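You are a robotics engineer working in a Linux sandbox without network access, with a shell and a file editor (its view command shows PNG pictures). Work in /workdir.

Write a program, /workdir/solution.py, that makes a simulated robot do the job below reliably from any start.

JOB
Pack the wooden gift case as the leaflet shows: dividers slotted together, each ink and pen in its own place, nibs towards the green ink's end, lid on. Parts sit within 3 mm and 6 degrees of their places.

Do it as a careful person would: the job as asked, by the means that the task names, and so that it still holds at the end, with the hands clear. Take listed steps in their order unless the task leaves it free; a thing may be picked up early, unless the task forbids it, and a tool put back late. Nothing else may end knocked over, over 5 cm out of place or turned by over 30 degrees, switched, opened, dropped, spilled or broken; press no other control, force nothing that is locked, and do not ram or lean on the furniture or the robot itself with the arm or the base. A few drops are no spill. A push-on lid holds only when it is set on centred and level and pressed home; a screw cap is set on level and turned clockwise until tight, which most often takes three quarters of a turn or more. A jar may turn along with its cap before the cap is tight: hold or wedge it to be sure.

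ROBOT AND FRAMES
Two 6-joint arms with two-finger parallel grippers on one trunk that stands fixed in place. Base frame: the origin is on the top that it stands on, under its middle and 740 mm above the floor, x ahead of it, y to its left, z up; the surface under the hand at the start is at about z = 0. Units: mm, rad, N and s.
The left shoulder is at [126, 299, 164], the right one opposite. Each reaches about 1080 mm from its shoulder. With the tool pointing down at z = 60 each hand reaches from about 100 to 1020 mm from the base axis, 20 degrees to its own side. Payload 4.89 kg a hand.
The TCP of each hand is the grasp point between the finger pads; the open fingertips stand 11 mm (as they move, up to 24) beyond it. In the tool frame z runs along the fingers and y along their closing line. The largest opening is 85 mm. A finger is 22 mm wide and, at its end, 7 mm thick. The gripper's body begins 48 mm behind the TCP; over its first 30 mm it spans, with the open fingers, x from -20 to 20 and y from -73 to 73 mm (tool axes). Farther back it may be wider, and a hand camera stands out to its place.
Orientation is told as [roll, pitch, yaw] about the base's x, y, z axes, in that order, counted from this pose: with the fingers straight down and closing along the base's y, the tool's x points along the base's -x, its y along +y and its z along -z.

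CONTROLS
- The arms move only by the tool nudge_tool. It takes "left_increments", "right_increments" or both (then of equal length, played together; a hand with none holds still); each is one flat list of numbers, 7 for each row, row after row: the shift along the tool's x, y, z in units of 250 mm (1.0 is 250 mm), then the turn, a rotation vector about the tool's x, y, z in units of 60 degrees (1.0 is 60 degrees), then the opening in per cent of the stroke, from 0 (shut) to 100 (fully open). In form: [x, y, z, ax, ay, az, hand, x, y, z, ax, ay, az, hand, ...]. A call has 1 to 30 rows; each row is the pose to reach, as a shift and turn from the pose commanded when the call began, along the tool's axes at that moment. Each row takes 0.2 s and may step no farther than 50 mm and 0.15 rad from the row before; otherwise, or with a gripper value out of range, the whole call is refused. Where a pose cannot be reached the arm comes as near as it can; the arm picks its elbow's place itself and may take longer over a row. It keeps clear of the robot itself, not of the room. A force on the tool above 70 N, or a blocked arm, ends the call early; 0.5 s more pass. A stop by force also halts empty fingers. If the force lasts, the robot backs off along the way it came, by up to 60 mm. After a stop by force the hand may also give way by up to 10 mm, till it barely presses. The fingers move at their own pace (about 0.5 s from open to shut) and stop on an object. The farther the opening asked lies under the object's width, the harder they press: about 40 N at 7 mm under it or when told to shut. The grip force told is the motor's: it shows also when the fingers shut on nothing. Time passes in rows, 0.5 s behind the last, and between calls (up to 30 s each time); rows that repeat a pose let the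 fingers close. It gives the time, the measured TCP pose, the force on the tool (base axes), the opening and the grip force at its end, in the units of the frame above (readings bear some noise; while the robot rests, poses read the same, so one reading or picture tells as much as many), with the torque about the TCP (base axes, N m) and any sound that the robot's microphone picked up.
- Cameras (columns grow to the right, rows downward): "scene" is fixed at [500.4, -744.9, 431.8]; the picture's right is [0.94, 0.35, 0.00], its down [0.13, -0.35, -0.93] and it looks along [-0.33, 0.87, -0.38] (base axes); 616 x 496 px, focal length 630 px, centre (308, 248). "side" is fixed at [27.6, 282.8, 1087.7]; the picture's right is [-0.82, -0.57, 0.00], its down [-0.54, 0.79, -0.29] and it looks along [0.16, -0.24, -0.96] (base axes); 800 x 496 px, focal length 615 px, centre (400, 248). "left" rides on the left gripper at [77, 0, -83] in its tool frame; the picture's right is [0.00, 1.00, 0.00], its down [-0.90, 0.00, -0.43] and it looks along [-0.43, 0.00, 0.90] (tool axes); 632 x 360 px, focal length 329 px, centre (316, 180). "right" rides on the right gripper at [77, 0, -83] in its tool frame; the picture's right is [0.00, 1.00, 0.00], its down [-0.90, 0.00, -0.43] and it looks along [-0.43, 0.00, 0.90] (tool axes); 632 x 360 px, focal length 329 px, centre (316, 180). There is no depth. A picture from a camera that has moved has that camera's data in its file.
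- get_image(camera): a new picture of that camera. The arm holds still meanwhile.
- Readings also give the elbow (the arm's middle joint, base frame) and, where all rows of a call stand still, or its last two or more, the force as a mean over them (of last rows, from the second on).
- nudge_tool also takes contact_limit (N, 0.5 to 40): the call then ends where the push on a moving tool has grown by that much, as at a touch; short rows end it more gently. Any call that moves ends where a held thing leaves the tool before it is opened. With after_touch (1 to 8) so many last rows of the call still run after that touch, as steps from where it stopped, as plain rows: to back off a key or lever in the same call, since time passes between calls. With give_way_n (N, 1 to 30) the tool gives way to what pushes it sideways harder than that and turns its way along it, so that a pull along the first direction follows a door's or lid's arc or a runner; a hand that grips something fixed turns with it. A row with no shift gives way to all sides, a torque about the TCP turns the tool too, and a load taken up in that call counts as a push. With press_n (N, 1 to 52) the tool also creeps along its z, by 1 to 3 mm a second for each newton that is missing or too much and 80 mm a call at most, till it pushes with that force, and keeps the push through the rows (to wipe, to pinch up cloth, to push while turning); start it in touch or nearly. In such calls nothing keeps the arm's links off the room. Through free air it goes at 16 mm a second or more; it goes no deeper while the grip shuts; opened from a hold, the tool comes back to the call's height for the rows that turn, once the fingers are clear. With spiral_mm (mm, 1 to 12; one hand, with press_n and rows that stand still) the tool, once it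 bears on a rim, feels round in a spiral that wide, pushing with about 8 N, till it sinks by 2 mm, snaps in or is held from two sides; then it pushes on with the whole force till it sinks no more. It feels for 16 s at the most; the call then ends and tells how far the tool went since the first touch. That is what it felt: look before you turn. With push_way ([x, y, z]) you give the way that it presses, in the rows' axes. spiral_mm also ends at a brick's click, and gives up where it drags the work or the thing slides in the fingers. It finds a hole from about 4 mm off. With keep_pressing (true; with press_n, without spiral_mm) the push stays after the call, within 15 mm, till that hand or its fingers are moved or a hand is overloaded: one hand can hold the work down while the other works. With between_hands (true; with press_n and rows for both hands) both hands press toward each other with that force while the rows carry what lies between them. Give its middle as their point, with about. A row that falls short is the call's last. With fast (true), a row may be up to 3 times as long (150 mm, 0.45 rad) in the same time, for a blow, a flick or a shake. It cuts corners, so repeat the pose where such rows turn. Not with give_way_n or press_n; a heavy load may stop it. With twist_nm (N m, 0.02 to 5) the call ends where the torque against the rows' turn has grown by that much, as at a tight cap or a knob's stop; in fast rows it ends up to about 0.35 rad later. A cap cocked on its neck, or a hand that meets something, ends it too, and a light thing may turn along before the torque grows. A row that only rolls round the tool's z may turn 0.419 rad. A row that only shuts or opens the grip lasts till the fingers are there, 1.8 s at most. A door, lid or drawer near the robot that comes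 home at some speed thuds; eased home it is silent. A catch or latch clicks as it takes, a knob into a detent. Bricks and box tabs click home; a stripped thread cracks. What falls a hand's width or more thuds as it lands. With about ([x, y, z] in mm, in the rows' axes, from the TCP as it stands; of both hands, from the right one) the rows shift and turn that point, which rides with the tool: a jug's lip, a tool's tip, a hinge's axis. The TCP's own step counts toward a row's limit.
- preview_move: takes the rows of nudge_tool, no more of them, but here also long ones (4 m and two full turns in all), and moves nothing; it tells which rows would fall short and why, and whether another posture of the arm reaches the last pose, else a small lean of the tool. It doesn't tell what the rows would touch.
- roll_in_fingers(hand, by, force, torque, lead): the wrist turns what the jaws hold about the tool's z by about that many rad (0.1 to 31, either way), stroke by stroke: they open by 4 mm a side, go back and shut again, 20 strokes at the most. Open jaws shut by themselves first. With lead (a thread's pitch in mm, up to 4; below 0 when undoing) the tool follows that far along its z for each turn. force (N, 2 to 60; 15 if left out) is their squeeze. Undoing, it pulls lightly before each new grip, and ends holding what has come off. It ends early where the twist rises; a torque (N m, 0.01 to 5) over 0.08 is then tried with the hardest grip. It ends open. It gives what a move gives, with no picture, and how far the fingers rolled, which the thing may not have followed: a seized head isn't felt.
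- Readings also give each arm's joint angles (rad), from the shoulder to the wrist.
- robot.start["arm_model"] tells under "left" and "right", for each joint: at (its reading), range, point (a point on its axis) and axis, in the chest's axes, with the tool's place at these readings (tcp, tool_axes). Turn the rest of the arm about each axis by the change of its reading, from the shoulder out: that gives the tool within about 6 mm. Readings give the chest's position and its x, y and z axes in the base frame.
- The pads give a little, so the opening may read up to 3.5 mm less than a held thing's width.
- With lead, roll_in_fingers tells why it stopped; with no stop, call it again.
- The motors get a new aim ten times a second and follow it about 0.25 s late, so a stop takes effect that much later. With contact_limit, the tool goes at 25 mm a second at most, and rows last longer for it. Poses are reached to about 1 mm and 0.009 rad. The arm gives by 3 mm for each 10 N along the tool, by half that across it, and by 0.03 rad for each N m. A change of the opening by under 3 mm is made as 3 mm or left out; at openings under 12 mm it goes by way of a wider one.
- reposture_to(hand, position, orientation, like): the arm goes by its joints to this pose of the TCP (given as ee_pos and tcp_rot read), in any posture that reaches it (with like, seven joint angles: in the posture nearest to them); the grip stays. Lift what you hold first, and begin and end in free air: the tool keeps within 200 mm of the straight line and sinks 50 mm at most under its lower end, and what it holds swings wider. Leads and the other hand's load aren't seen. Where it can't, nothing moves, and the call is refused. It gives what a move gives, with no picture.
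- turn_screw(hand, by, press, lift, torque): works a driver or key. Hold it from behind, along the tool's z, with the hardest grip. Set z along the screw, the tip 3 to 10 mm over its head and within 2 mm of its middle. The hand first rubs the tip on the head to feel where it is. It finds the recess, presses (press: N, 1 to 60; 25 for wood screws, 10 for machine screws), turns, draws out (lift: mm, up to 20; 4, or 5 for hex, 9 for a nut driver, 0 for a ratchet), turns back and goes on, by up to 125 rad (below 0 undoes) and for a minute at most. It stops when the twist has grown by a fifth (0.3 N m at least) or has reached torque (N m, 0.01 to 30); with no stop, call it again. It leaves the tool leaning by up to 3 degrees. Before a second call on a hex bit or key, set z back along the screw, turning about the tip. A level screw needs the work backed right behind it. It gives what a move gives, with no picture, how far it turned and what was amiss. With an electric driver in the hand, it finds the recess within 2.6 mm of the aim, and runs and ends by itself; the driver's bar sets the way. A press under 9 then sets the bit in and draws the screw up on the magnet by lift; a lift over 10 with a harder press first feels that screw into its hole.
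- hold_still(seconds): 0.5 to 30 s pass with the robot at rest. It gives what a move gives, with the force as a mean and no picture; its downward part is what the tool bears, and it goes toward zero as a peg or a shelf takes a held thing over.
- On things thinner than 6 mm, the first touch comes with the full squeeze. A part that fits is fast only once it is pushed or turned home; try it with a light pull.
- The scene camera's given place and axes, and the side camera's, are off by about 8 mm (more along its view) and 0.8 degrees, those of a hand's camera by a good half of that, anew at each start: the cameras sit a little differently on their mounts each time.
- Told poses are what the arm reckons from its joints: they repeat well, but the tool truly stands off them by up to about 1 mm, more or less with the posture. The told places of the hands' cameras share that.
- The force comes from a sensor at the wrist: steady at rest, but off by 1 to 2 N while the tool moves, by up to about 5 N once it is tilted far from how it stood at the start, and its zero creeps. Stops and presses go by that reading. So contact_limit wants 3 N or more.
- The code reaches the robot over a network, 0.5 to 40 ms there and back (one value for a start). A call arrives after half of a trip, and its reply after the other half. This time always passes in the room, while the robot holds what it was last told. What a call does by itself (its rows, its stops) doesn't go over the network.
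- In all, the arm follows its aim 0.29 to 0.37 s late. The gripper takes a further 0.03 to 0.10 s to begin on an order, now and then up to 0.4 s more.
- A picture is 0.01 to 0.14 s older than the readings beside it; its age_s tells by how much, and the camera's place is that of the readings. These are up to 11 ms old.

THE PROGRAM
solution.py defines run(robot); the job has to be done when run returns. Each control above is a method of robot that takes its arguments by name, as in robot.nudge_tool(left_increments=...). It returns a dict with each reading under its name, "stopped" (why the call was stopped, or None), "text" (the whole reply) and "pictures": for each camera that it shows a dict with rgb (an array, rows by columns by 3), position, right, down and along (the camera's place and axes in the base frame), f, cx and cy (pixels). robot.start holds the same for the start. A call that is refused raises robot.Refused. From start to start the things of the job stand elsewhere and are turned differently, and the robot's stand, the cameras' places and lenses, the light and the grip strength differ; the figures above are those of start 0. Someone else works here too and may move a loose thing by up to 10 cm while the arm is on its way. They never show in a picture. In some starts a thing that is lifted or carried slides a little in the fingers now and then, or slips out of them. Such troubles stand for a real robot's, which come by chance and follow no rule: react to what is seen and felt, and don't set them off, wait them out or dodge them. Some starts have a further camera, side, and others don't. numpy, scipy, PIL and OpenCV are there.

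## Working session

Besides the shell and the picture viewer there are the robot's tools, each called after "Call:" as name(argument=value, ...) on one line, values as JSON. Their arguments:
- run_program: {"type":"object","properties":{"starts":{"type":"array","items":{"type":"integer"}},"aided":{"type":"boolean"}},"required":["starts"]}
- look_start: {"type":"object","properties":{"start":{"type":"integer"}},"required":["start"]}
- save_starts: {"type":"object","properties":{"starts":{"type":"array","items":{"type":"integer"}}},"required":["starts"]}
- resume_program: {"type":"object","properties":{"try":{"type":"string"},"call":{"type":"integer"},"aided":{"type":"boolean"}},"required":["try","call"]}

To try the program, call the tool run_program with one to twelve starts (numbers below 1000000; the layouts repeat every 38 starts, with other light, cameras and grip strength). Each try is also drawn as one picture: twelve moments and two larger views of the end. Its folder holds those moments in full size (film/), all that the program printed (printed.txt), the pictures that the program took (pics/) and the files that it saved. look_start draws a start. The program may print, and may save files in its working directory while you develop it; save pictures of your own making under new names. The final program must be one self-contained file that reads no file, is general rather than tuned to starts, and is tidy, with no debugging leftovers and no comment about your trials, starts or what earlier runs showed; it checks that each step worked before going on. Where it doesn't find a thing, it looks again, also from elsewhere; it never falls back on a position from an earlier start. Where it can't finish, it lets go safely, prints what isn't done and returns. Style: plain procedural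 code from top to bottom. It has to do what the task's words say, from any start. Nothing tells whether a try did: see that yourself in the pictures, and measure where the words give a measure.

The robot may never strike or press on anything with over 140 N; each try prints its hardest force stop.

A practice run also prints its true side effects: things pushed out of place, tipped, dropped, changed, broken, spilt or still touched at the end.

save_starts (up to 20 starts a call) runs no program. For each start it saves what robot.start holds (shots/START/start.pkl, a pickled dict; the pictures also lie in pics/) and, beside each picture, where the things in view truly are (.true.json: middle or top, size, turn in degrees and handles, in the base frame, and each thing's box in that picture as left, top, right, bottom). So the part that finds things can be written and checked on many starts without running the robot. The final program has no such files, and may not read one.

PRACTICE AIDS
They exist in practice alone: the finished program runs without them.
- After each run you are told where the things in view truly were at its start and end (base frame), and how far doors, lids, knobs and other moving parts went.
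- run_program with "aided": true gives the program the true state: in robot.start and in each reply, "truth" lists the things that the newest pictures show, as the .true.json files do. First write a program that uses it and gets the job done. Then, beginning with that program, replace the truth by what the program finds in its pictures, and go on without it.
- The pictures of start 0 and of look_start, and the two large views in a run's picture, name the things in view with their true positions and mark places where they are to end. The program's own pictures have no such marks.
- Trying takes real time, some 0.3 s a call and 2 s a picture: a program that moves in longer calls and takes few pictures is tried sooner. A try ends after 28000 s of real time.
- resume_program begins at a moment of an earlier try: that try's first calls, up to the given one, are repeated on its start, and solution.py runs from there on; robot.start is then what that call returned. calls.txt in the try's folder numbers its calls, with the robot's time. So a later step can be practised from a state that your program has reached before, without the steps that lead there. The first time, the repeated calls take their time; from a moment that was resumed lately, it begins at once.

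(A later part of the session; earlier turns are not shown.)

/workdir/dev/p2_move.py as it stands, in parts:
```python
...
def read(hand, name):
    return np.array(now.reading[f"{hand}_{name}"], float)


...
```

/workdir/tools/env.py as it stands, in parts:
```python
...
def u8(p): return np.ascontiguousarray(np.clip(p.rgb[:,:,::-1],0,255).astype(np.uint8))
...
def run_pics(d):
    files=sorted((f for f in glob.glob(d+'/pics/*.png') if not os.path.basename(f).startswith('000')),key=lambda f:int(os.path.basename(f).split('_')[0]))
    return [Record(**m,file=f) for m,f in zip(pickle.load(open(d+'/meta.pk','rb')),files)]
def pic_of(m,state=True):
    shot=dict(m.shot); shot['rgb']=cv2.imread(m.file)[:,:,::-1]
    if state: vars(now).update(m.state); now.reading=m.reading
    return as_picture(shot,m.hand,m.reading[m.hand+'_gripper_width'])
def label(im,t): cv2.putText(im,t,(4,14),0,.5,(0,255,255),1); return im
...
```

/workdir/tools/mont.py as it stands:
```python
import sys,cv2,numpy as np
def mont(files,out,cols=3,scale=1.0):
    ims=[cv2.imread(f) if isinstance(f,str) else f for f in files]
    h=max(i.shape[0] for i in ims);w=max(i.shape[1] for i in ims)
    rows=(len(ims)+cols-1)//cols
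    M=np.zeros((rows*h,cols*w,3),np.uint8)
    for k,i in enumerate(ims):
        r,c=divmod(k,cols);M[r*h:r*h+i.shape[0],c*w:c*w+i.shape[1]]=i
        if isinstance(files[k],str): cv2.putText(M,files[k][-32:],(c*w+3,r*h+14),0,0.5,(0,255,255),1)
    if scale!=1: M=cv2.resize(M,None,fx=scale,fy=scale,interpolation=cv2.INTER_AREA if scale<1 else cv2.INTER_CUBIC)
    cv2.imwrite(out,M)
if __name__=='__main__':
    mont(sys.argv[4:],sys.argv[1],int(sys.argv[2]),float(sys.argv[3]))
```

Call:
run_program(starts=[45,50,52,59,63,68,38,40,46,62,66,71], aided=true)

```text
start 45: the program ran to its end; ended at 800 s after 554 calls; force stops 0; side effects: none; picture: runs/029_start45/film.png
truly, at the start (base frame, mm): wooden gift case middle [363.0, 156.0, 18.0], turned 158.0 degrees; long divider middle [365.0, 400.0, 19.0], turned -90.0 degrees; long divider middle [405.0, 400.0, 19.0], turned -90.0 degrees; notched divider middle [245.0, 400.0, 19.0], turned -90.0 degrees; notched divider middle [285.0, 400.0, 19.0], turned -90.0 degrees; notched divider middle [325.0, 400.0, 19.0], turned -90.0 degrees; small red ink bottle middle [434.0, 1.0, 26.0], turned -136.0 degrees; small orange ink bottle middle [253.0, -270.0, 26.0], turned -116.0 degrees; small yellow ink bottle middle [288.0, 8.0, 26.0], turned 91.0 degrees; small green ink bottle middle [208.0, 207.0, 26.0], turned -173.0 degrees; small teal ink bottle middle [223.0, -363.0, 26.0], turned 87.0 degrees; small blue ink bottle middle [224.0, -58.0, 26.0], turned 16.0 degrees; small purple ink bottle middle [38.0, -240.0, 26.0], turned 148.0 degrees; small pink ink bottle middle [197.0, 56.0, 26.0], turned -109.0 degrees; blue gift pen middle [471.0, 442.0, 23.0], turned -22.0 degrees; red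 gift pen middle [513.0, 463.0, 23.0], turned 78.0 degrees
truly, at the end (base frame, mm): wooden gift case middle [353.0, 151.0, 18.0], turned 157.0 degrees; long divider middle [365.0, 180.0, 20.0], turned 157.0 degrees; long divider middle [340.0, 122.0, 20.0], turned 157.0 degrees; notched divider middle [394.0, 134.0, 20.0], turned -113.0 degrees; notched divider middle [312.0, 168.0, 20.0], turned 67.0 degrees; notched divider middle [353.0, 151.0, 20.0], turned -113.0 degrees; small red ink bottle middle [393.0, 76.0, 31.0], turned -119.0 degrees; small orange ink bottle middle [352.0, 93.0, 31.0], turned -40.0 degrees; small yellow ink bottle middle [312.0, 110.0, 31.0], turned 109.0 degrees; small green ink bottle middle [270.0, 127.0, 31.0], turned -176.0 degrees; small teal ink bottle middle [434.0, 175.0, 31.0], turned -96.0 degrees; small blue ink bottle middle [393.0, 192.0, 31.0], turned 33.0 degrees; small purple ink bottle middle [353.0, 209.0, 31.0], turned -54.0 degrees; small pink ink bottle middle [313.0, 227.0, 31.0], turned -68.0 degrees; blue gift pen middle [349.0, 139.0, 30.0], turned 157.0 degrees; red gift pen middle [358.0, 161.0, 30.0], turned 148.0 degrees
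pink ink: it is not where it was seen before
The case is packed and closed.

start 50: the program ran to its end; ended at 845 s after 562 calls; force stops 0; side effects: none; picture: runs/029_start50/film.png
truly, at the start (base frame, mm): wooden gift case middle [333.0, 127.0, 18.0], turned -79.0 degrees; long divider middle [365.0, 400.0, 19.0], turned -90.0 degrees; long divider middle [405.0, 400.0, 19.0], turned -90.0 degrees; notched divider middle [245.0, 400.0, 19.0], turned -90.0 degrees; notched divider middle [285.0, 400.0, 19.0], turned -90.0 degrees; notched divider middle [325.0, 400.0, 19.0], turned -90.0 degrees; small red ink bottle middle [449.0, -91.0, 26.0], turned -19.0 degrees; small orange ink bottle middle [158.0, -197.0, 26.0], turned 159.0 degrees; small yellow ink bottle middle [196.0, -52.0, 26.0], turned -160.0 degrees; small green ink bottle middle [122.0, 134.0, 26.0], turned -8.0 degrees; small teal ink bottle middle [183.0, 46.0, 26.0], turned -60.0 degrees; small blue ink bottle middle [336.0, -123.0, 26.0], turned -21.0 degrees; small purple ink bottle middle [413.0, -19.0, 26.0], turned -79.0 degrees; small pink ink bottle middle [470.0, 128.0, 26.0], turned -91.0 degrees; blue gift pen middle [468.0, 440.0, 23.0], turned -90.0 degrees; red gift pen middle [512.0, 440.0, 23.0], turned -90.0 degrees
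truly, at the end (base frame, mm): wooden gift case middle [320.0, 127.0, 18.0], turned -80.0 degrees; long divider middle [352.0, 133.0, 20.0], turned 100.0 degrees; long divider middle [288.0, 122.0, 20.0], turned 100.0 degrees; notched divider middle [328.0, 84.0, 20.0], turned -170.0 degrees; notched divider middle [312.0, 171.0, 20.0], turned 10.0 degrees; notched divider middle [320.0, 127.0, 20.0], turned -170.0 degrees; small red ink bottle middle [279.0, 53.0, 31.0], turned -20.0 degrees; small orange ink bottle middle [271.0, 95.0, 31.0], turned 179.0 degrees; small yellow ink bottle middle [263.0, 139.0, 31.0], turned -140.0 degrees; small green ink bottle middle [256.0, 182.0, 31.0], turned 33.0 degrees; small teal ink bottle middle [385.0, 72.0, 31.0], turned -39.0 degrees; small blue ink bottle middle [376.0, 114.0, 31.0], turned 19.0 degrees; small purple ink bottle middle [369.0, 158.0, 31.0], turned -59.0 degrees; small pink ink bottle middle [362.0, 200.0, 31.0], turned -91.0 degrees; blue gift pen middle [309.0, 124.0, 30.0], turned 100.0 degrees; red gift pen middle [333.0, 129.0, 30.0], turned 99.0 degrees
The case is packed and closed.

start 52: the program ran to its end; ended at 793 s after 543 calls; force stops 0; side effects: none; picture: runs/029_start52/film.png
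truly, at the start (base frame, mm): wooden gift case middle [351.0, 171.0, 18.0], turned -69.0 degrees; long divider middle [365.0, 400.0, 19.0], turned -90.0 degrees; long divider middle [405.0, 400.0, 19.0], turned -90.0 degrees; notched divider middle [245.0, 400.0, 19.0], turned -90.0 degrees; notched divider middle [285.0, 400.0, 19.0], turned -90.0 degrees; notched divider middle [325.0, 400.0, 19.0], turned -90.0 degrees; small red ink bottle middle [305.0, -122.0, 26.0], turned -47.0 degrees; small orange ink bottle middle [385.0, -33.0, 26.0], turned 4.0 degrees; small yellow ink bottle middle [179.0, -9.0, 26.0], turned -77.0 degrees; small green ink bottle middle [256.0, -42.0, 26.0], turned -93.0 degrees; small teal ink bottle middle [298.0, -264.0, 26.0], turned 128.0 degrees; small blue ink bottle middle [80.0, -145.0, 26.0], turned 119.0 degrees; small purple ink bottle middle [281.0, -338.0, 26.0], turned 61.0 degrees; small pink ink bottle middle [194.0, 218.0, 26.0], turned -37.0 degrees; blue gift pen middle [468.0, 440.0, 23.0], turned -90.0 degrees; red gift pen middle [512.0, 440.0, 23.0], turned -90.0 degrees
truly, at the end (base frame, mm): wooden gift case middle [341.0, 170.0, 18.0], turned -70.0 degrees; long divider middle [371.0, 181.0, 20.0], turned 110.0 degrees; long divider middle [311.0, 159.0, 20.0], turned 110.0 degrees; notched divider middle [356.0, 128.0, 20.0], turned -160.0 degrees; notched divider middle [326.0, 212.0, 20.0], turned 20.0 degrees; notched divider middle [341.0, 170.0, 20.0], turned -160.0 degrees; small red ink bottle middle [313.0, 90.0, 31.0], turned -17.0 degrees; small orange ink bottle middle [298.0, 131.0, 31.0], turned 14.0 degrees; small yellow ink bottle middle [282.0, 172.0, 31.0], turned -44.0 degrees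; small green ink bottle middle [267.0, 214.0, 31.0], turned -43.0 degrees; small teal ink bottle middle [416.0, 128.0, 31.0], turned 174.0 degrees; small blue ink bottle middle [399.0, 168.0, 31.0], turned 108.0 degrees; small purple ink bottle middle [384.0, 209.0, 31.0], turned 111.0 degrees; small pink ink bottle middle [369.0, 250.0, 31.0], turned 13.0 degrees; blue gift pen middle [329.0, 165.0, 30.0], turned 109.0 degrees; red gift pen middle [353.0, 174.0, 30.0], turned 105.0 degrees
The case is packed and closed.

start 59: the program ran to its end; ended at 1628 s after 1073 calls; force stops 0; side effects: none; picture: runs/029_start59/film.png
truly, at the start (base frame, mm): wooden gift case middle [283.0, 151.0, 18.0], turned 85.0 degrees; long divider middle [365.0, 400.0, 19.0], turned -90.0 degrees; long divider middle [405.0, 400.0, 19.0], turned -90.0 degrees; notched divider middle [245.0, 400.0, 19.0], turned -90.0 degrees; notched divider middle [285.0, 400.0, 19.0], turned -90.0 degrees; notched divider middle [325.0, 400.0, 19.0], turned -90.0 degrees; small red ink bottle middle [392.0, -311.0, 26.0], turned -3.0 degrees; small orange ink bottle middle [98.0, -90.0, 26.0], turned -151.0 degrees; small yellow ink bottle middle [462.0, 146.0, 26.0], turned -155.0 degrees; small green ink bottle middle [183.0, 9.0, 26.0], turned -173.0 degrees; small teal ink bottle middle [441.0, 54.0, 26.0], turned 56.0 degrees; small blue ink bottle middle [215.0, -178.0, 26.0], turned 22.0 degrees; small purple ink bottle middle [246.0, -284.0, 26.0], turned 45.0 degrees; small pink ink bottle middle [209.0, -103.0, 26.0], turned -65.0 degrees; blue gift pen middle [468.0, 440.0, 23.0], turned -90.0 degrees; red gift pen middle [512.0, 412.0, 24.0],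 turned -95.0 degrees
truly, at the end (base frame, mm): wooden gift case middle [283.0, 153.0, 18.0], turned 84.0 degrees; long divider middle [315.0, 150.0, 20.0], turned 84.0 degrees; long divider middle [251.0, 156.0, 20.0], turned 84.0 degrees; notched divider middle [278.0, 110.0, 20.0], turned 174.0 degrees; notched divider middle [287.0, 197.0, 20.0], turned 174.0 degrees; notched divider middle [282.0, 153.0, 20.0], turned 174.0 degrees; small red ink bottle middle [223.0, 92.0, 31.0], turned 61.0 degrees; small orange ink bottle middle [227.0, 136.0, 31.0], turned -146.0 degrees; small yellow ink bottle middle [232.0, 180.0, 31.0], turned -130.0 degrees; small green ink bottle middle [235.0, 223.0, 31.0], turned -129.0 degrees; small teal ink bottle middle [330.0, 81.0, 31.0], turned 41.0 degrees; small blue ink bottle middle [334.0, 126.0, 31.0], turned 46.0 degrees; small purple ink bottle middle [339.0, 169.0, 31.0], turned 69.0 degrees; small pink ink bottle middle [168.0, -69.0, 19.0], turned -129.0 degrees; blue gift pen middle [270.0, 153.0, 30.0], turned 84.0 degrees; red gift pen middle [295.0, 151.0, 30.0], turned 85.0 degrees
notched divider 3: it slipped out of the fingers
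pink ink: it slipped out of the fingers
pink ink: it was not found
pink ink: it was not found
pink ink: it was not found
pink ink: it was not found
pink ink: it was not found
pink ink: it was not found
pink ink: it was not found
Not done: pink ink, checking the pens, lid

start 63: the program ran to its end; ended at 868 s after 586 calls; force stops 0; side effects: none; picture: runs/029_start63/film.png
truly, at the start (base frame, mm): wooden gift case middle [365.0, 177.0, 18.0], turned -8.0 degrees; long divider middle [365.0, 400.0, 19.0], turned -90.0 degrees; long divider middle [405.0, 400.0, 19.0], turned -90.0 degrees; notched divider middle [245.0, 400.0, 19.0], turned -90.0 degrees; notched divider middle [285.0, 400.0, 19.0], turned -90.0 degrees; notched divider middle [325.0, 400.0, 19.0], turned -90.0 degrees; small red ink bottle middle [223.0, -367.0, 26.0], turned 136.0 degrees; small orange ink bottle middle [144.0, 62.0, 26.0], turned 136.0 degrees; small yellow ink bottle middle [438.0, 6.0, 26.0], turned 90.0 degrees; small green ink bottle middle [216.0, 199.0, 26.0], turned 179.0 degrees; small teal ink bottle middle [293.0, 36.0, 26.0], turned -120.0 degrees; small blue ink bottle middle [202.0, -12.0, 26.0], turned -91.0 degrees; small purple ink bottle middle [511.0, 27.0, 26.0], turned 149.0 degrees; small pink ink bottle middle [207.0, -235.0, 26.0], turned 126.0 degrees; blue gift pen middle [468.0, 440.0, 23.0], turned -90.0 degrees; red gift pen middle [512.0, 468.0, 23.0], turned 91.0 degrees
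truly, at the end (base frame, mm): wooden gift case middle [365.0, 181.0, 18.0], turned -8.0 degrees; long divider middle [370.0, 213.0, 20.0], turned 172.0 degrees; long divider middle [361.0, 149.0, 20.0], turned 172.0 degrees; notched divider middle [322.0, 187.0, 20.0], turned -98.0 degrees; notched divider middle [366.0, 181.0, 20.0], turned 82.0 degrees; small red ink bottle middle [424.0, 119.0, 31.0], turned -31.0 degrees; small orange ink bottle middle [379.0, 124.0, 31.0], turned 108.0 degrees; small yellow ink bottle middle [336.0, 131.0, 31.0], turned 102.0 degrees; small green ink bottle middle [292.0, 136.0, 31.0], turned 171.0 degrees; small teal ink bottle middle [438.0, 225.0, 31.0], turned -108.0 degrees; small blue ink bottle middle [395.0, 231.0, 31.0], turned -112.0 degrees; small purple ink bottle middle [351.0, 238.0, 31.0], turned 161.0 degrees; small pink ink bottle middle [309.0, 243.0, 31.0], turned -62.0 degrees; blue gift pen middle [365.0, 169.0, 30.0], turned 169.0 degrees; red gift pen middle [368.0, 193.0, 30.0], turned 169.0 degrees; window lid middle [366.0, 181.0, 56.0], turned 172.0 degrees
blue ink: it slipped out of the fingers
The case is packed and closed.

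start 68: the program ran to its end; ended at 765 s after 512 calls; force stops 0; side effects: none; picture: runs/029_start68/film.png
truly, at the start (base frame, mm): wooden gift case middle [393.0, 107.0, 18.0], turned 54.0 degrees; long divider middle [365.0, 400.0, 19.0], turned -90.0 degrees; long divider middle [405.0, 400.0, 19.0], turned -90.0 degrees; notched divider middle [245.0, 400.0, 19.0], turned -90.0 degrees; notched divider middle [285.0, 400.0, 19.0], turned -90.0 degrees; notched divider middle [325.0, 400.0, 19.0], turned -90.0 degrees; small red ink bottle middle [91.0, 101.0, 26.0], turned -28.0 degrees; small orange ink bottle middle [66.0, -153.0, 26.0], turned 141.0 degrees; small yellow ink bottle middle [320.0, -201.0, 26.0], turned 4.0 degrees; small green ink bottle middle [182.0, -147.0, 26.0], turned -135.0 degrees; small teal ink bottle middle [123.0, -236.0, 26.0], turned 107.0 degrees; small blue ink bottle middle [181.0, 52.0, 26.0], turned 141.0 degrees; small purple ink bottle middle [239.0, -71.0, 26.0], turned 135.0 degrees; small pink ink bottle middle [193.0, 241.0, 26.0], turned 147.0 degrees; blue gift pen middle [468.0, 440.0, 23.0], turned -90.0 degrees; red gift pen middle [514.0, 452.0, 23.0], turned -21.0 degrees
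truly, at the end (base frame, mm): wooden gift case middle [380.0, 109.0, 18.0], turned 54.0 degrees; long divider middle [406.0, 90.0, 20.0], turned -127.0 degrees; long divider middle [354.0, 128.0, 20.0], turned -127.0 degrees; notched divider middle [353.0, 74.0, 20.0], turned 144.0 degrees; notched divider middle [407.0, 145.0, 20.0], turned -36.0 degrees; notched divider middle [380.0, 110.0, 20.0], turned 144.0 degrees; small red ink bottle middle [297.0, 88.0, 31.0], turned 27.0 degrees; small orange ink bottle middle [323.0, 124.0, 31.0], turned 135.0 degrees; small yellow ink bottle middle [349.0, 159.0, 31.0], turned 39.0 degrees; small green ink bottle middle [376.0, 194.0, 31.0], turned -121.0 degrees; small teal ink bottle middle [383.0, 23.0, 31.0], turned -119.0 degrees; small blue ink bottle middle [410.0, 59.0, 31.0], turned 114.0 degrees; small purple ink bottle middle [435.0, 95.0, 31.0], turned 129.0 degrees; small pink ink bottle middle [462.0, 131.0, 31.0], turned 1.0 degrees; blue gift pen middle [369.0, 116.0, 30.0], turned 59.0 degrees; red gift pen middle [389.0, 101.0, 30.0], turned 57.0 degrees
The case is packed and closed.

start 38: the program ran to its end; ended at 788 s after 526 calls; force stops 0; side effects: none; picture: runs/029_start38/film.png
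truly, at the start (base frame, mm): wooden gift case middle [213.0, 96.0, 18.0], turned 64.0 degrees; long divider middle [315.0, 350.0, 19.0], turned -90.0 degrees; long divider middle [355.0, 350.0, 19.0], turned -90.0 degrees; notched divider middle [195.0, 350.0, 19.0], turned -90.0 degrees; notched divider middle [235.0, 350.0, 19.0], turned -90.0 degrees; notched divider middle [275.0, 350.0, 19.0], turned -90.0 degrees; small red ink bottle middle [172.0, -264.0, 26.0], turned -130.0 degrees; small orange ink bottle middle [224.0, -184.0, 26.0], turned -168.0 degrees; small yellow ink bottle middle [471.0, 11.0, 26.0], turned -37.0 degrees; small green ink bottle middle [430.0, 138.0, 26.0], turned 153.0 degrees; small teal ink bottle middle [38.0, -251.0, 26.0], turned -113.0 degrees; small blue ink bottle middle [236.0, -116.0, 26.0], turned 141.0 degrees; small purple ink bottle middle [122.0, -171.0, 26.0], turned 9.0 degrees; small pink ink bottle middle [156.0, -73.0, 26.0], turned 100.0 degrees; blue gift pen middle [418.0, 411.0, 23.0], turned -172.0 degrees; red gift pen middle [460.0, 387.0, 23.0], turned -88.0 degrees
truly, at the end (base frame, mm): wooden gift case middle [209.0, 96.0, 18.0], turned 64.0 degrees; long divider middle [238.0, 82.0, 20.0], turned 64.0 degrees; long divider middle [180.0, 110.0, 20.0], turned 64.0 degrees; notched divider middle [190.0, 56.0, 20.0], turned -26.0 degrees; notched divider middle [229.0, 135.0, 20.0], turned 154.0 degrees; notched divider middle [209.0, 96.0, 20.0], turned -26.0 degrees; small red ink bottle middle [132.0, 60.0, 31.0], turned -167.0 degrees; small orange ink bottle middle [151.0, 99.0, 31.0], turned -164.0 degrees; small yellow ink bottle middle [170.0, 139.0, 31.0], turned -33.0 degrees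; small green ink bottle middle [189.0, 179.0, 31.0], turned 136.0 degrees; small teal ink bottle middle [229.0, 13.0, 31.0], turned -89.0 degrees; small blue ink bottle middle [248.0, 52.0, 31.0], turned -175.0 degrees; small purple ink bottle middle [266.0, 92.0, 31.0], turned 53.0 degrees; small pink ink bottle middle [285.0, 132.0, 31.0], turned 144.0 degrees; blue gift pen middle [198.0, 100.0, 30.0], turned 62.0 degrees; red gift pen middle [219.0, 90.0, 30.0], turned 65.0 degrees
The case is packed and closed.

start 40: the program ran to its end; ended at 972 s after 653 calls; force stops 0; side effects: none; picture: runs/029_start40/film.png
truly, at the start (base frame, mm): wooden gift case middle [300.0, 142.0, 18.0], turned 92.0 degrees; long divider middle [315.0, 350.0, 19.0], turned -90.0 degrees; long divider middle [355.0, 350.0, 19.0], turned -90.0 degrees; notched divider middle [195.0, 350.0, 19.0], turned -90.0 degrees; notched divider middle [235.0, 350.0, 19.0], turned -90.0 degrees; notched divider middle [275.0, 350.0, 19.0], turned -90.0 degrees; small red ink bottle middle [172.0, -19.0, 26.0], turned 157.0 degrees; small orange ink bottle middle [144.0, -292.0, 26.0], turned -21.0 degrees; small yellow ink bottle middle [274.0, -386.0, 26.0], turned 59.0 degrees; small green ink bottle middle [421.0, -22.0, 26.0], turned -167.0 degrees; small teal ink bottle middle [165.0, -141.0, 26.0], turned -6.0 degrees; small blue ink bottle middle [53.0, 85.0, 26.0], turned 7.0 degrees; small purple ink bottle middle [323.0, -22.0, 26.0], turned -46.0 degrees; small pink ink bottle middle [152.0, 111.0, 26.0], turned 13.0 degrees; blue gift pen middle [418.0, 390.0, 23.0], turned -90.0 degrees; red gift pen middle [462.0, 390.0, 23.0], turned -90.0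 degrees
truly, at the end (base frame, mm): wooden gift case middle [296.0, 144.0, 18.0], turned 91.0 degrees; long divider middle [328.0, 145.0, 20.0], turned 91.0 degrees; long divider middle [264.0, 144.0, 20.0], turned 91.0 degrees; notched divider middle [296.0, 100.0, 20.0], turned 1.0 degrees; notched divider middle [295.0, 189.0, 20.0], turned -179.0 degrees; notched divider middle [296.0, 144.0, 20.0], turned 1.0 degrees; small red ink bottle middle [244.0, 77.0, 31.0], turned 167.0 degrees; small orange ink bottle middle [243.0, 122.0, 31.0], turned 50.0 degrees; small yellow ink bottle middle [241.0, 166.0, 31.0], turned -70.0 degrees; small green ink bottle middle [242.0, 209.0, 31.0], turned -156.0 degrees; small teal ink bottle middle [351.0, 81.0, 31.0], turned 26.0 degrees; small blue ink bottle middle [351.0, 123.0, 31.0], turned 77.0 degrees; small purple ink bottle middle [350.0, 167.0, 31.0], turned -35.0 degrees; small pink ink bottle middle [350.0, 210.0, 31.0], turned 44.0 degrees; blue gift pen middle [283.0, 143.0, 30.0], turned 89.0 degrees; red gift pen middle [309.0, 144.0, 30.0], turned 85.0 degrees
lid: it slipped out of the fingers
lid: the lid is not where it was
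lid: the lid is not where it was
lid: the lid is not where it was
lid: the lid is not where it was
lid: the lid is not where it was
lid: the lid is not where it was
lid: the lid is not where it was
Not done: lid

start 46: the program ran to its end; ended at 823 s after 547 calls; force stops 0; side effects: none; picture: runs/029_start46/film.png
truly, at the start (base frame, mm): wooden gift case middle [227.0, 42.0, 18.0], turned 115.0 degrees; long divider middle [365.0, 300.0, 19.0], turned -90.0 degrees; long divider middle [405.0, 300.0, 19.0], turned -90.0 degrees; notched divider middle [245.0, 300.0, 19.0], turned -90.0 degrees; notched divider middle [285.0, 300.0, 19.0], turned -90.0 degrees; notched divider middle [325.0, 300.0, 19.0], turned -90.0 degrees; small red ink bottle middle [452.0, 19.0, 26.0], turned -2.0 degrees; small orange ink bottle middle [31.0, -224.0, 26.0], turned 23.0 degrees; small yellow ink bottle middle [391.0, 107.0, 26.0], turned 117.0 degrees; small green ink bottle middle [111.0, -309.0, 26.0], turned -148.0 degrees; small teal ink bottle middle [217.0, -241.0, 26.0], turned -116.0 degrees; small blue ink bottle middle [280.0, -407.0, 26.0], turned -175.0 degrees; small purple ink bottle middle [123.0, -141.0, 26.0], turned -21.0 degrees; small pink ink bottle middle [396.0, -51.0, 26.0], turned -152.0 degrees; blue gift pen middle [467.0, 364.0, 23.0], turned 87.0 degrees; red gift pen middle [512.0, 340.0, 23.0], turned -90.0 degrees
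truly, at the end (base frame, mm): wooden gift case middle [231.0, 45.0, 18.0], turned 115.0 degrees; long divider middle [259.0, 58.0, 20.0], turned 115.0 degrees; long divider middle [201.0, 31.0, 20.0], turned 115.0 degrees; notched divider middle [249.0, 5.0, 20.0], turned 25.0 degrees; notched divider middle [211.0, 85.0, 20.0], turned 25.0 degrees; notched divider middle [230.0, 44.0, 20.0], turned -155.0 degrees; small red ink bottle middle [211.0, -38.0, 31.0], turned -26.0 degrees; small orange ink bottle middle [192.0, 2.0, 31.0], turned 39.0 degrees; small yellow ink bottle middle [173.0, 42.0, 31.0], turned 93.0 degrees; small green ink bottle middle [154.0, 81.0, 31.0], turned -172.0 degrees; small teal ink bottle middle [308.0, 9.0, 31.0], turned -61.0 degrees; small blue ink bottle middle [290.0, 48.0, 31.0], turned -120.0 degrees; small purple ink bottle middle [271.0, 88.0, 31.0], turned -5.0 degrees; small pink ink bottle middle [252.0, 128.0, 31.0], turned -116.0 degrees; blue gift pen middle [221.0, 39.0, 30.0], turned 110.0 degrees; red gift pen middle [243.0, 50.0, 30.0], turned 110.0 degrees
The case is packed and closed.

start 62: the program ran to its end; ended at 802 s after 534 calls; force stops 0; side effects: none; picture: runs/029_start62/film.png
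truly, at the start (base frame, mm): wooden gift case middle [366.0, -42.0, 18.0], turned 94.0 degrees; long divider middle [365.0, 300.0, 19.0], turned -90.0 degrees; long divider middle [405.0, 300.0, 19.0], turned -90.0 degrees; notched divider middle [245.0, 300.0, 19.0], turned -90.0 degrees; notched divider middle [285.0, 300.0, 19.0], turned -90.0 degrees; notched divider middle [325.0, 300.0, 19.0], turned -90.0 degrees; small red ink bottle middle [260.0, -266.0, 26.0], turned 178.0 degrees; small orange ink bottle middle [353.0, -270.0, 26.0], turned -102.0 degrees; small yellow ink bottle middle [518.0, -55.0, 26.0], turned -76.0 degrees; small green ink bottle middle [66.0, -213.0, 26.0], turned 45.0 degrees; small teal ink bottle middle [157.0, -48.0, 26.0], turned -28.0 degrees; small blue ink bottle middle [179.0, -422.0, 26.0], turned -91.0 degrees; small purple ink bottle middle [185.0, 82.0, 26.0], turned 105.0 degrees; small pink ink bottle middle [227.0, -122.0, 26.0], turned -118.0 degrees; blue gift pen middle [468.0, 340.0, 23.0], turned -90.0 degrees; red gift pen middle [512.0, 340.0, 23.0], turned -90.0 degrees
truly, at the end (base frame, mm): wooden gift case middle [356.0, -35.0, 18.0], turned 94.0 degrees; long divider middle [387.0, -33.0, 20.0], turned 94.0 degrees; long divider middle [323.0, -38.0, 20.0], turned 94.0 degrees; notched divider middle [358.0, -80.0, 20.0], turned -176.0 degrees; notched divider middle [352.0, 8.0, 20.0], turned 4.0 degrees; notched divider middle [355.0, -35.0, 20.0], turned -176.0 degrees; small red ink bottle middle [306.0, -104.0, 31.0], turned -148.0 degrees; small orange ink bottle middle [303.0, -60.0, 31.0], turned -67.0 degrees; small yellow ink bottle middle [300.0, -17.0, 31.0], turned -63.0 degrees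; small green ink bottle middle [297.0, 27.0, 31.0], turned -1.0 degrees; small teal ink bottle middle [414.0, -98.0, 31.0], turned -14.0 degrees; small blue ink bottle middle [411.0, -53.0, 31.0], turned 123.0 degrees; small purple ink bottle middle [407.0, -9.0, 31.0], turned 80.0 degrees; small pink ink bottle middle [404.0, 35.0, 31.0], turned -123.0 degrees; blue gift pen middle [343.0, -37.0, 30.0], turned 97.0 degrees; red gift pen middle [367.0, -36.0, 30.0], turned 95.0 degrees
lid: it does not sit level on the case
The case is packed and closed.

start 66: the program ran to its end; ended at 743 s after 518 calls; force stops 0; side effects: none; picture: runs/029_start66/film.png
truly, at the start (base frame, mm): wooden gift case middle [264.0, -7.0, 18.0], turned 89.0 degrees; long divider middle [315.0, 250.0, 19.0], turned -90.0 degrees; long divider middle [355.0, 250.0, 19.0], turned -90.0 degrees; notched divider middle [195.0, 250.0, 19.0], turned -90.0 degrees; notched divider middle [235.0, 250.0, 19.0], turned -90.0 degrees; notched divider middle [275.0, 250.0, 19.0], turned -90.0 degrees; small red ink bottle middle [241.0, -193.0, 26.0], turned -40.0 degrees; small orange ink bottle middle [269.0, -296.0, 26.0], turned -62.0 degrees; small yellow ink bottle middle [445.0, -173.0, 26.0], turned -90.0 degrees; small green ink bottle middle [35.0, -106.0, 26.0], turned 16.0 degrees; small teal ink bottle middle [48.0, -261.0, 26.0], turned -39.0 degrees; small blue ink bottle middle [159.0, -279.0, 26.0], turned 87.0 degrees; small purple ink bottle middle [106.0, -127.0, 26.0], turned -132.0 degrees; small pink ink bottle middle [119.0, -24.0, 26.0], turned 133.0 degrees; blue gift pen middle [418.0, 290.0, 23.0], turned -90.0 degrees; red gift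 pen middle [460.0, 309.0, 23.0], turned -84.0 degrees
truly, at the end (base frame, mm): wooden gift case middle [253.0, -2.0, 18.0], turned 88.0 degrees; long divider middle [285.0, -3.0, 20.0], turned -92.0 degrees; long divider middle [221.0, -1.0, 20.0], turned -92.0 degrees; notched divider middle [252.0, -46.0, 20.0], turned 178.0 degrees; notched divider middle [255.0, 43.0, 20.0], turned -2.0 degrees; notched divider middle [253.0, -2.0, 20.0], turned -2.0 degrees; small red ink bottle middle [198.0, -66.0, 31.0], turned -12.0 degrees; small orange ink bottle middle [199.0, -23.0, 31.0], turned 26.0 degrees; small yellow ink bottle middle [200.0, 22.0, 31.0], turned -61.0 degrees; small green ink bottle middle [202.0, 66.0, 31.0], turned 5.0 degrees; small teal ink bottle middle [306.0, -69.0, 31.0], turned -131.0 degrees; small blue ink bottle middle [306.0, -25.0, 31.0], turned -124.0 degrees; small purple ink bottle middle [308.0, 18.0, 31.0], turned -144.0 degrees; small pink ink bottle middle [309.0, 62.0, 31.0], turned 21.0 degrees; blue gift pen middle [241.0, -2.0, 30.0], turned 86.0 degrees; red gift pen middle [265.0, -3.0, 30.0], turned 85.0 degrees
The case is packed and closed.

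start 71: the program ran to its end; ended at 964 s after 619 calls; force stops 0; side effects: none; picture: runs/029_start71/film.png
truly, at the start (base frame, mm): wooden gift case middle [197.0, 107.0, 18.0], turned -3.0 degrees; long divider middle [315.0, 350.0, 19.0], turned -90.0 degrees; long divider middle [355.0, 350.0, 19.0], turned -90.0 degrees; notched divider middle [195.0, 350.0, 19.0], turned -90.0 degrees; notched divider middle [235.0, 350.0, 19.0], turned -90.0 degrees; notched divider middle [275.0, 350.0, 19.0], turned -90.0 degrees; small red ink bottle middle [113.0, -201.0, 26.0], turned -84.0 degrees; small orange ink bottle middle [190.0, -131.0, 26.0], turned 78.0 degrees; small yellow ink bottle middle [263.0, -69.0, 26.0], turned 144.0 degrees; small green ink bottle middle [251.0, -262.0, 26.0], turned -60.0 degrees; small teal ink bottle middle [193.0, -384.0, 26.0], turned -35.0 degrees; small blue ink bottle middle [405.0, 0.0, 26.0], turned 120.0 degrees; small purple ink bottle middle [329.0, -25.0, 26.0], turned 180.0 degrees; small pink ink bottle middle [401.0, -77.0, 26.0], turned -130.0 degrees; blue gift pen middle [418.0, 390.0, 23.0], turned -90.0 degrees; red gift pen middle [461.0, 408.0, 23.0], turned -98.0 degrees
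truly, at the end (base frame, mm): wooden gift case middle [189.0, 114.0, 18.0], turned -3.0 degrees; long divider middle [190.0, 145.0, 20.0], turned 177.0 degrees; long divider middle [187.0, 81.0, 20.0], turned 177.0 degrees; notched divider middle [233.0, 111.0, 20.0], turned -93.0 degrees; notched divider middle [144.0, 116.0, 20.0], turned -93.0 degrees; notched divider middle [189.0, 114.0, 20.0], turned -93.0 degrees; small red ink bottle middle [253.0, 57.0, 31.0], turned -47.0 degrees; small orange ink bottle middle [208.0, 59.0, 31.0], turned 95.0 degrees; small yellow ink bottle middle [164.0, 62.0, 31.0], turned -179.0 degrees; small green ink bottle middle [119.0, 64.0, 31.0], turned -179.0 degrees; small teal ink bottle middle [256.0, 165.0, 31.0], turned -58.0 degrees; small blue ink bottle middle [213.0, 167.0, 31.0], turned 136.0 degrees; small purple ink bottle middle [169.0, 169.0, 31.0], turned -160.0 degrees; small pink ink bottle middle [125.0, 172.0, 31.0], turned -73.0 degrees; blue gift pen middle [189.0, 101.0, 30.0], turned 177.0 degrees; red gift pen middle [190.0, 127.0, 30.0], turned 177.0 degrees
lid: it does not sit level on the case
lid: it does not sit level on the case
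The case is packed and closed.
```

```bash
cd /workdir; for s in 40 62 71; do echo "=== $s"; grep -n -E "lid|press|short|TROUBLE|SLID|  #" runs/029_start$s/log.txt | tail -n 24 | cut -c1-220; done; echo === 59; grep -A40 "TROUBLE pink" runs/029_start59/log.txt | head -50 | cut -c1-200
```

```text
=== 40
66:[414 660s] short -0.39
70:[440 698s] short -0.5
74:[461 731s] short -0.6
78:[482 765s] short -0.7
82:[501 792s] short -0.4
86:[520 821s] short -0.6
89:[536 837s] lid left 0.5 0.15 [-0.  0.  0.]
90:[539 839s] lid [ 0.11  0.08 -0.  ] 1.0 0.59
91:  #545 l p[331.2  19.5 140.1] F[-0.4 -1.6  0.1] M[ 0.25 -0.08  0.01] w0.0 g23.4 stopped in row 7 (left hand): the held thing left the tool; the commanded pose is now the  
92:[545 849s] TROUBLE lid it slipped out of the fingers
93:[545 849s] STEP lid
94:[560 863s] TROUBLE lid the lid is not where it was
95:[560 863s] STEP lid
96:[575 880s] TROUBLE lid the lid is not where it was
97:[575 880s] STEP lid
98:[590 896s] TROUBLE lid the lid is not where it was
99:[590 896s] STEP lid
100:[605 913s] TROUBLE lid the lid is not where it was
101:[605 913s] STEP lid
102:[620 929s] TROUBLE lid the lid is not where it was
103:[620 929s] STEP lid
104:[635 946s] TROUBLE lid the lid is not where it was
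105:[635 946s] STEP lid
106:[650 963s] TROUBLE lid the lid is not where it was
=== 62
27:[173 239s] short -0.39
31:  SLID #187 notched divider [-0.4 -0.3  4.5] tilt 1 z 119 w 3.9
36:[201 285s] short -0.59
44:[226 326s] short -0.6
47:[248 363s] short -0.2 5.2
51:[281 413s] short -0.3 5.2
55:[313 459s] short -0.1
59:[332 486s] short -0.5
63:[351 512s] short -0.3
67:[370 540s] short -0.2
71:[389 568s] short -0.5
75:[415 610s] short 0.0
79:[434 638s] short -0.6
83:[453 665s] short -0.4
86:[470 685s] lid right 0.5 0.15 [-0.  0.  0.]
87:[473 686s] lid [-0.21  0.33 -0.  ] 1.0 0.58
88:[482 706s] short 10.7
89:[488 716s] press 6.8 [ 0.1 -1.   2.5]
90:[496 729s] TROUBLE lid it does not sit level on the case
91:[496 729s] STEP lid
92:[511 758s] lid right 0.5 0.15 [-0.  0.  0.]
93:[514 760s] lid [-0.47  0.21 -0.  ] 1.0 0.58
94:[523 780s] short 4.4
95:[529 792s] press 0.8 [0.  0.8 2.3]
=== 71
59:[369 556s] short -0.3
63:[390 586s] short -0.4
67:  SLID #410 small green ink bottle [-1.8 -1.  -0. ] tilt 0 z 111 w 21.7
68:[412 622s] short -0.2
72:[432 654s] short -0.99
76:[453 686s] short -0.5
80:[472 714s] short -0.5
84:[491 742s] short -0.6
87:[514 776s] lid right 0.5 0.75 [1.57 0.   0.  ]
88:[517 777s] lid [ 0.32 -0.26  0.  ] 1.0 0.86
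89:[526 797s] short 2.5
90:[532 808s] press 3.2 [0.1 0.6 2.3]
91:[540 820s] TROUBLE lid it does not sit level on the case
92:[540 820s] STEP lid
93:[555 848s] lid right 0.5 0.15 [1.57 0.   0.  ]
94:[558 849s] lid [-0.15 -0.07  0.  ] 1.0 0.86
95:[567 870s] short 2.4
96:[573 881s] press 3.3 [0.2 0.6 1.8]
97:[581 893s] TROUBLE lid it does not sit level on the case
98:[581 893s] STEP lid
99:[596 921s] lid right 0.5 0.15 [1.57 0.   0.  ]
100:[599 922s] lid [-0.2  -0.05  0.  ] 0.99 0.85
101:[608 942s] short 6.2
102:[614 954s] press 0.7 [-0.3  0.5  1.8]
=== 59
[541 848s] TROUBLE pink ink it slipped out of the fingers
[541 848s] STEP pink ink
[546 852s] cap None
[549 855s] lying 0.3108067 [167.9  -67.18   2.51]
[552 859s] lying 0.37175688 [169.45 -70.15   2.51]
[555 861s] lying 0.31587783 [168.94 -67.86   2.51]
[558 864s] lying 0.38535917 [169.28 -69.95   2.51]
[575 879s] lying 0.0 [ -29.26 -860.55    0.  ]
[575 879s] lying 0.0 [ 295.21 -681.03    0.  ]
[575 879s] lying 0.15685546 [165.06 -61.01   2.83]
[575 879s] lying 0.2368897 [168.42 -68.23   2.51]
[575 879s] lying 0.25673714 [169.29 -67.76   2.62]
[589 903s] lying 0.0 [187.66  28.49   0.  ]
[589 903s] lying 0.031818487 [5.9575e+02 2.6788e+02 1.0000e-01]
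[589 903s] lying 0.17491728 [167.97 -71.28   2.51]
[589 903s] lying 0.1756268 [166.94 -69.38   2.51]
[607 928s] lying 0.0 [  42.67 -800.59    0.  ]
[607 928s] lying 0.0 [ 365.02 -620.16    0.  ]
[607 928s] lying 0.0 [ 204.99 -640.54    0.  ]
[607 928s] lying 0.09873666 [180.15 -56.07   4.29]
[607 928s] lying 0.22625247 [167.07 -68.9    2.51]
[621 952s] lying 0.009111002 [578.18 217.65   5.13]
[621 952s] lying 0.04166858 [5.9178e+02 2.4187e+02 1.0000e-01]
[621 952s] lying 0.1654881 [169.48 -71.87   2.51]
[621 952s] lying 0.031616494 [193.54 -63.11   4.29]
[621 952s] TROUBLE pink ink it was not found
[621 952s] STEP pink ink
[624 962s] cap None
[629 967s] lying 0.27638158 [167.84 -68.43   2.51]
[632 970s] lying 0.2753778 [167.92 -68.4    2.51]
[650 990s] lying 0.0 [ -28.37 -861.67    0.  ]
[650 990s] lying 0.0 [ 293.56 -679.66    0.  ]
[650 990s] lying 0.14747839 [164.37 -61.31   2.83]
[650 990s] lying 0.24101149 [167.54 -68.06   2.51]
[650 990s] lying 0.24856284 [168.71 -68.58   2.51]
[664 1013s] lying 0.0 [188.24  27.66   0.  ]
[664 1013s] lying 0.018291399 [609.11 285.03   5.55]
[664 1013s] lying 0.1735044 [168.51 -71.89   2.51]
[664 1013s] lying 0.17403409 [166.83 -67.84   2.51]
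[682 1038s] lying 0.0 [  39.5  -801.13    0.  ]
[682 1038s] lying 0.0 [ 365.38 -620.15    0.  ]
[682 1038s] lying 0.0 [ 205.59 -641.02    0.  ]
[682 1038s] lying 0.09535409 [182.45 -57.15   4.19]
[682 1038s] lying 0.23568766 [167.48 -69.09   2.51]
[696 1062s] lying 0.020366032 [579.55 218.07   5.13]
[696 1062s] lying 0.03671516 [5.9306e+02 2.4218e+02 1.0000e-01]
[696 1062s] lying 0.1689044 [169.01 -71.28   2.62]
[696 1062s] lying 0.025897563 [194.41 -63.78   4.19]
[696 1062s] TROUBLE pink ink it was not found
[696 1062s] STEP pink ink
```

View /workdir/runs/029_start40/film.png

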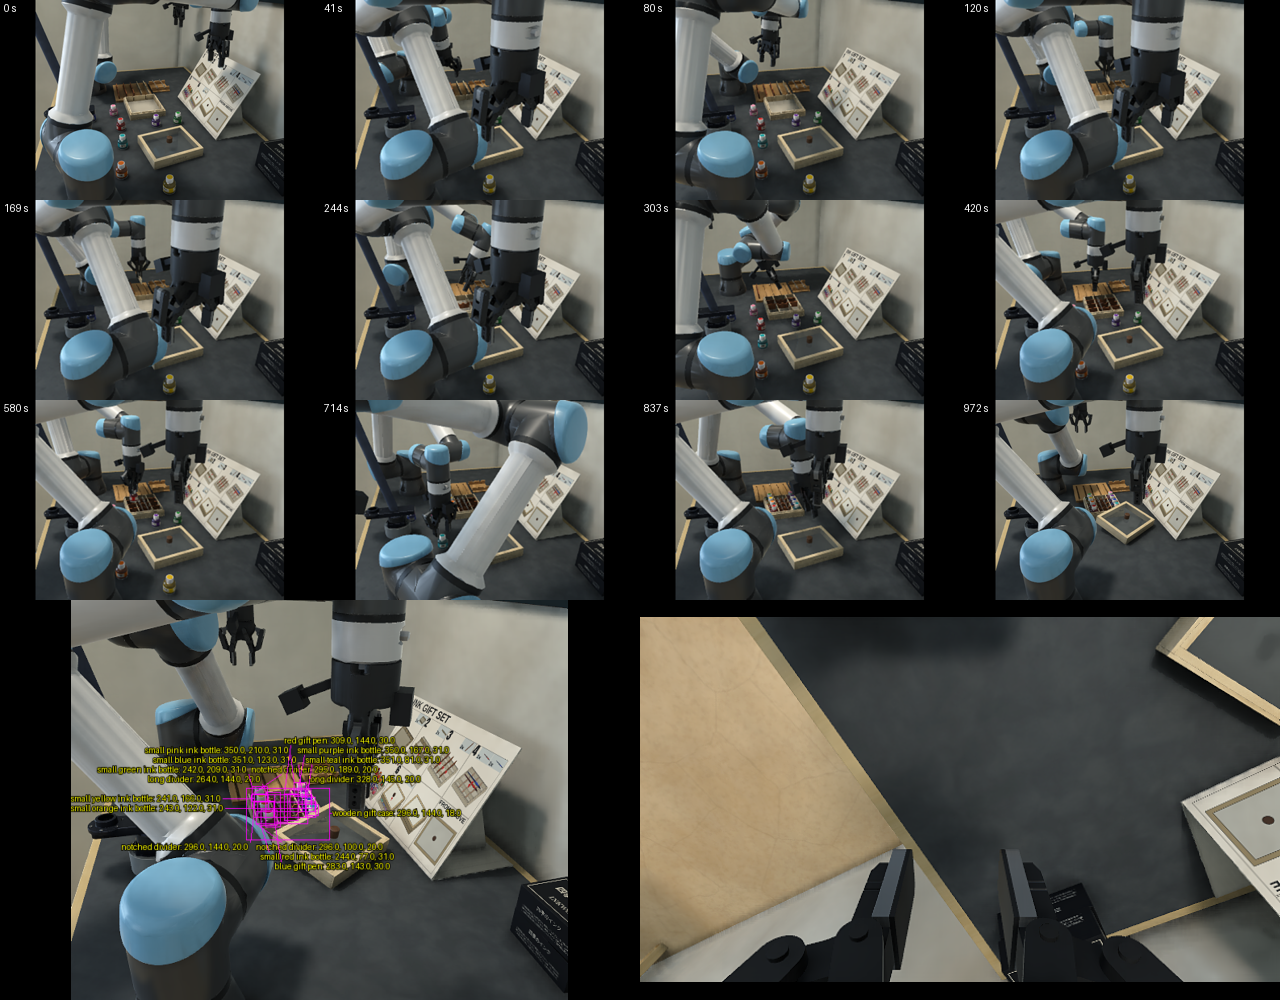

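```bash
cd /workdir && for d in runs/019_* runs/02[0139]_*; do echo -n "$(basename $d): "; awk '/\] lid (left|right)/{f=1} f&&/\] (lid (left|right)|short|press)|SLID/{ $1="";$2=""; printf "%s |", substr($0,1,34)} END{print ""}' $d/log.txt; done 2>/dev/null | cut -c1-200
```

```text
019_start1:   lid right 0.5 0.15 [-0. 0. 0.] |  short 0.2 |  short -1.0 clock: 698.2 |
020_start10:   lid right 0.5 0.15 [-0. 0. 0.] |  short 0.0 |  press 1.2 [-0.3 0.2 1.2] |
020_start8:   lid right 0.5 0.15 [-0. 0. 0.] |  short -0.1 |  press 0.9 [0.7 0. 2.7] |
021_start0:   lid left 0.5 0.15 [-0. 0. 0.] |  short -0.1 |  press 0.9 [-0.8 -0.7 1.4] |
021_start10:   lid right 0.5 0.15 [-0. 0. 0.] |  short -0.1 |  press 0.9 [ 0. -0.1 0.9] |
021_start11:   lid right 0.5 0.15 [-0. 0. 0.] |  short -0.1 |  press 1.3 [0.5 0.4 1.4] |
021_start2:   lid left 0.5 0.15 [-0. 0. 0.] |  short -0.5 |  press 1.3 [0.5 0.7 1.3] |
021_start20: 
021_start24:   lid right 0.5 0.15 [-0. 0. 0.] |  short 0.1 |  press 1.1 [0.2 1.3 1.7] |
021_start28:   lid right 0.5 0.15 [-0. 0. 0.] |  short -0.2 |  press 0.4 [-0.1 0.2 1.3] |
021_start3:   lid right 0.5 0.15 [-0. 0. 0.] |  short -0.2 |  press 0.7 [ 0.8 -0.4 0.8] |
021_start33: 
021_start6: 
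023_start11:   lid right 0.5 0.15 [-0. 0. 0.] |  short 0.1 |  press 1.3 [ 1.1 -0.5 0.8] |
023_start20:   lid left 0.5 0.75 [-0. 0. 0.] |  short -0.3 |  press 0.5 [1. 0. 1.6] |
023_start33:   lid right 0.5 0.75 [1.57 0. 0. ] |  short -0.1 |  press 0.7 [-0.1 -0.7 2.2] |
023_start6:   lid left 0.5 0.15 [-0. 0. 0.] |  short -0.2 |  press 1.2 [ 0.5 -0.5 2.2] |
029_start38:   lid left 0.5 0.15 [-0. 0. 0.] |  short -0.5 |  press 1.3 [-0.2 -0.3 1.5] |
029_start40:   lid left 0.5 0.15 [-0. 0. 0.] |
029_start45:   lid left 0.5 0.15 [-0. 0. 0.] |  short 0.2 |  press 1.0 [ 0.3 -0.4 1.3] |
029_start46:   lid right 0.5 0.15 [-0. 0. 0.] |  short -0.2 |  press 0.9 [-0.4 1.1 1.1] |
029_start50:   lid right 0.5 1.75 [-0. 0. 0.] |  short -0.1 |  press 0.9 [-0.4 0. 1.1] |
029_start52:   lid left 0.5 0.15 [-0. 0. 0.] |  short -0.9 |  press 0.0 [-0.4 0.7 3.1] |
029_start59: 
029_start62:   lid right 0.5 0.15 [-0. 0. 0.] |  short 10.7 |  press 6.8 [ 0.1 -1. 2.5] |  lid right 0.5 0.15 [-0. 0. 0.] |  short 4.4 |  press 0.8 [0. 0.8 2.3] |
029_start63:   lid left 0.5 0.75 [-0. 0. 0.] |  short -0.1 |  press 0.7 [-0.3 -0.3 1.6] |
029_start66:   lid right 0.5 0.15 [-0. 0. 0.] |  short -0.3 |  press 0.9 [-0.3 0.5 0.9] |
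029_start68:   lid right 0.5 0.75 [-0. 0. 0.] |  short -0.2 |  press 0.1 [-0.9 0.1 1.2] |
029_start71:   lid right 0.5 0.75 [1.57 0. 0. ] |  short 2.5 |  press 3.2 [0.1 0.6 2.3] |  lid right 0.5 0.15 [1.57 0. 0. ] |  short 2.4 |  press 3.3 [0.2 0.6 1.8] |  lid right 0.5 0.15 [1.57 0. 0. ] 
```

```bash
cd /workdir && cat > /tmp/v1.py <<'E'
exec(open('/workdir/tools/env.py').read())
ims=[]
for d,ns in (('029_start40',(545,562)),('029_start59',(546,559))):
    M=[m for m in run_pics('/workdir/runs/'+d) if ns[0]<m.n<=ns[1]]
    print(d,[m.n for m in M])
    for m in M[:6]:
        p=pic_of(m); ims.append(label(u8(p),f'{d} {m.n}'))
while len(ims)%3: ims.append(ims[0]*0)
rows=[np.hstack(ims[i:i+3]) for i in range(0,len(ims),3)]
cv2.imwrite('/workdir/view/v1.png',np.vstack(rows))
E
python3 /tmp/v1.py
```

```text
029_start40 [548, 551, 554, 557, 560]
029_start59 [549, 552, 555, 558]
```

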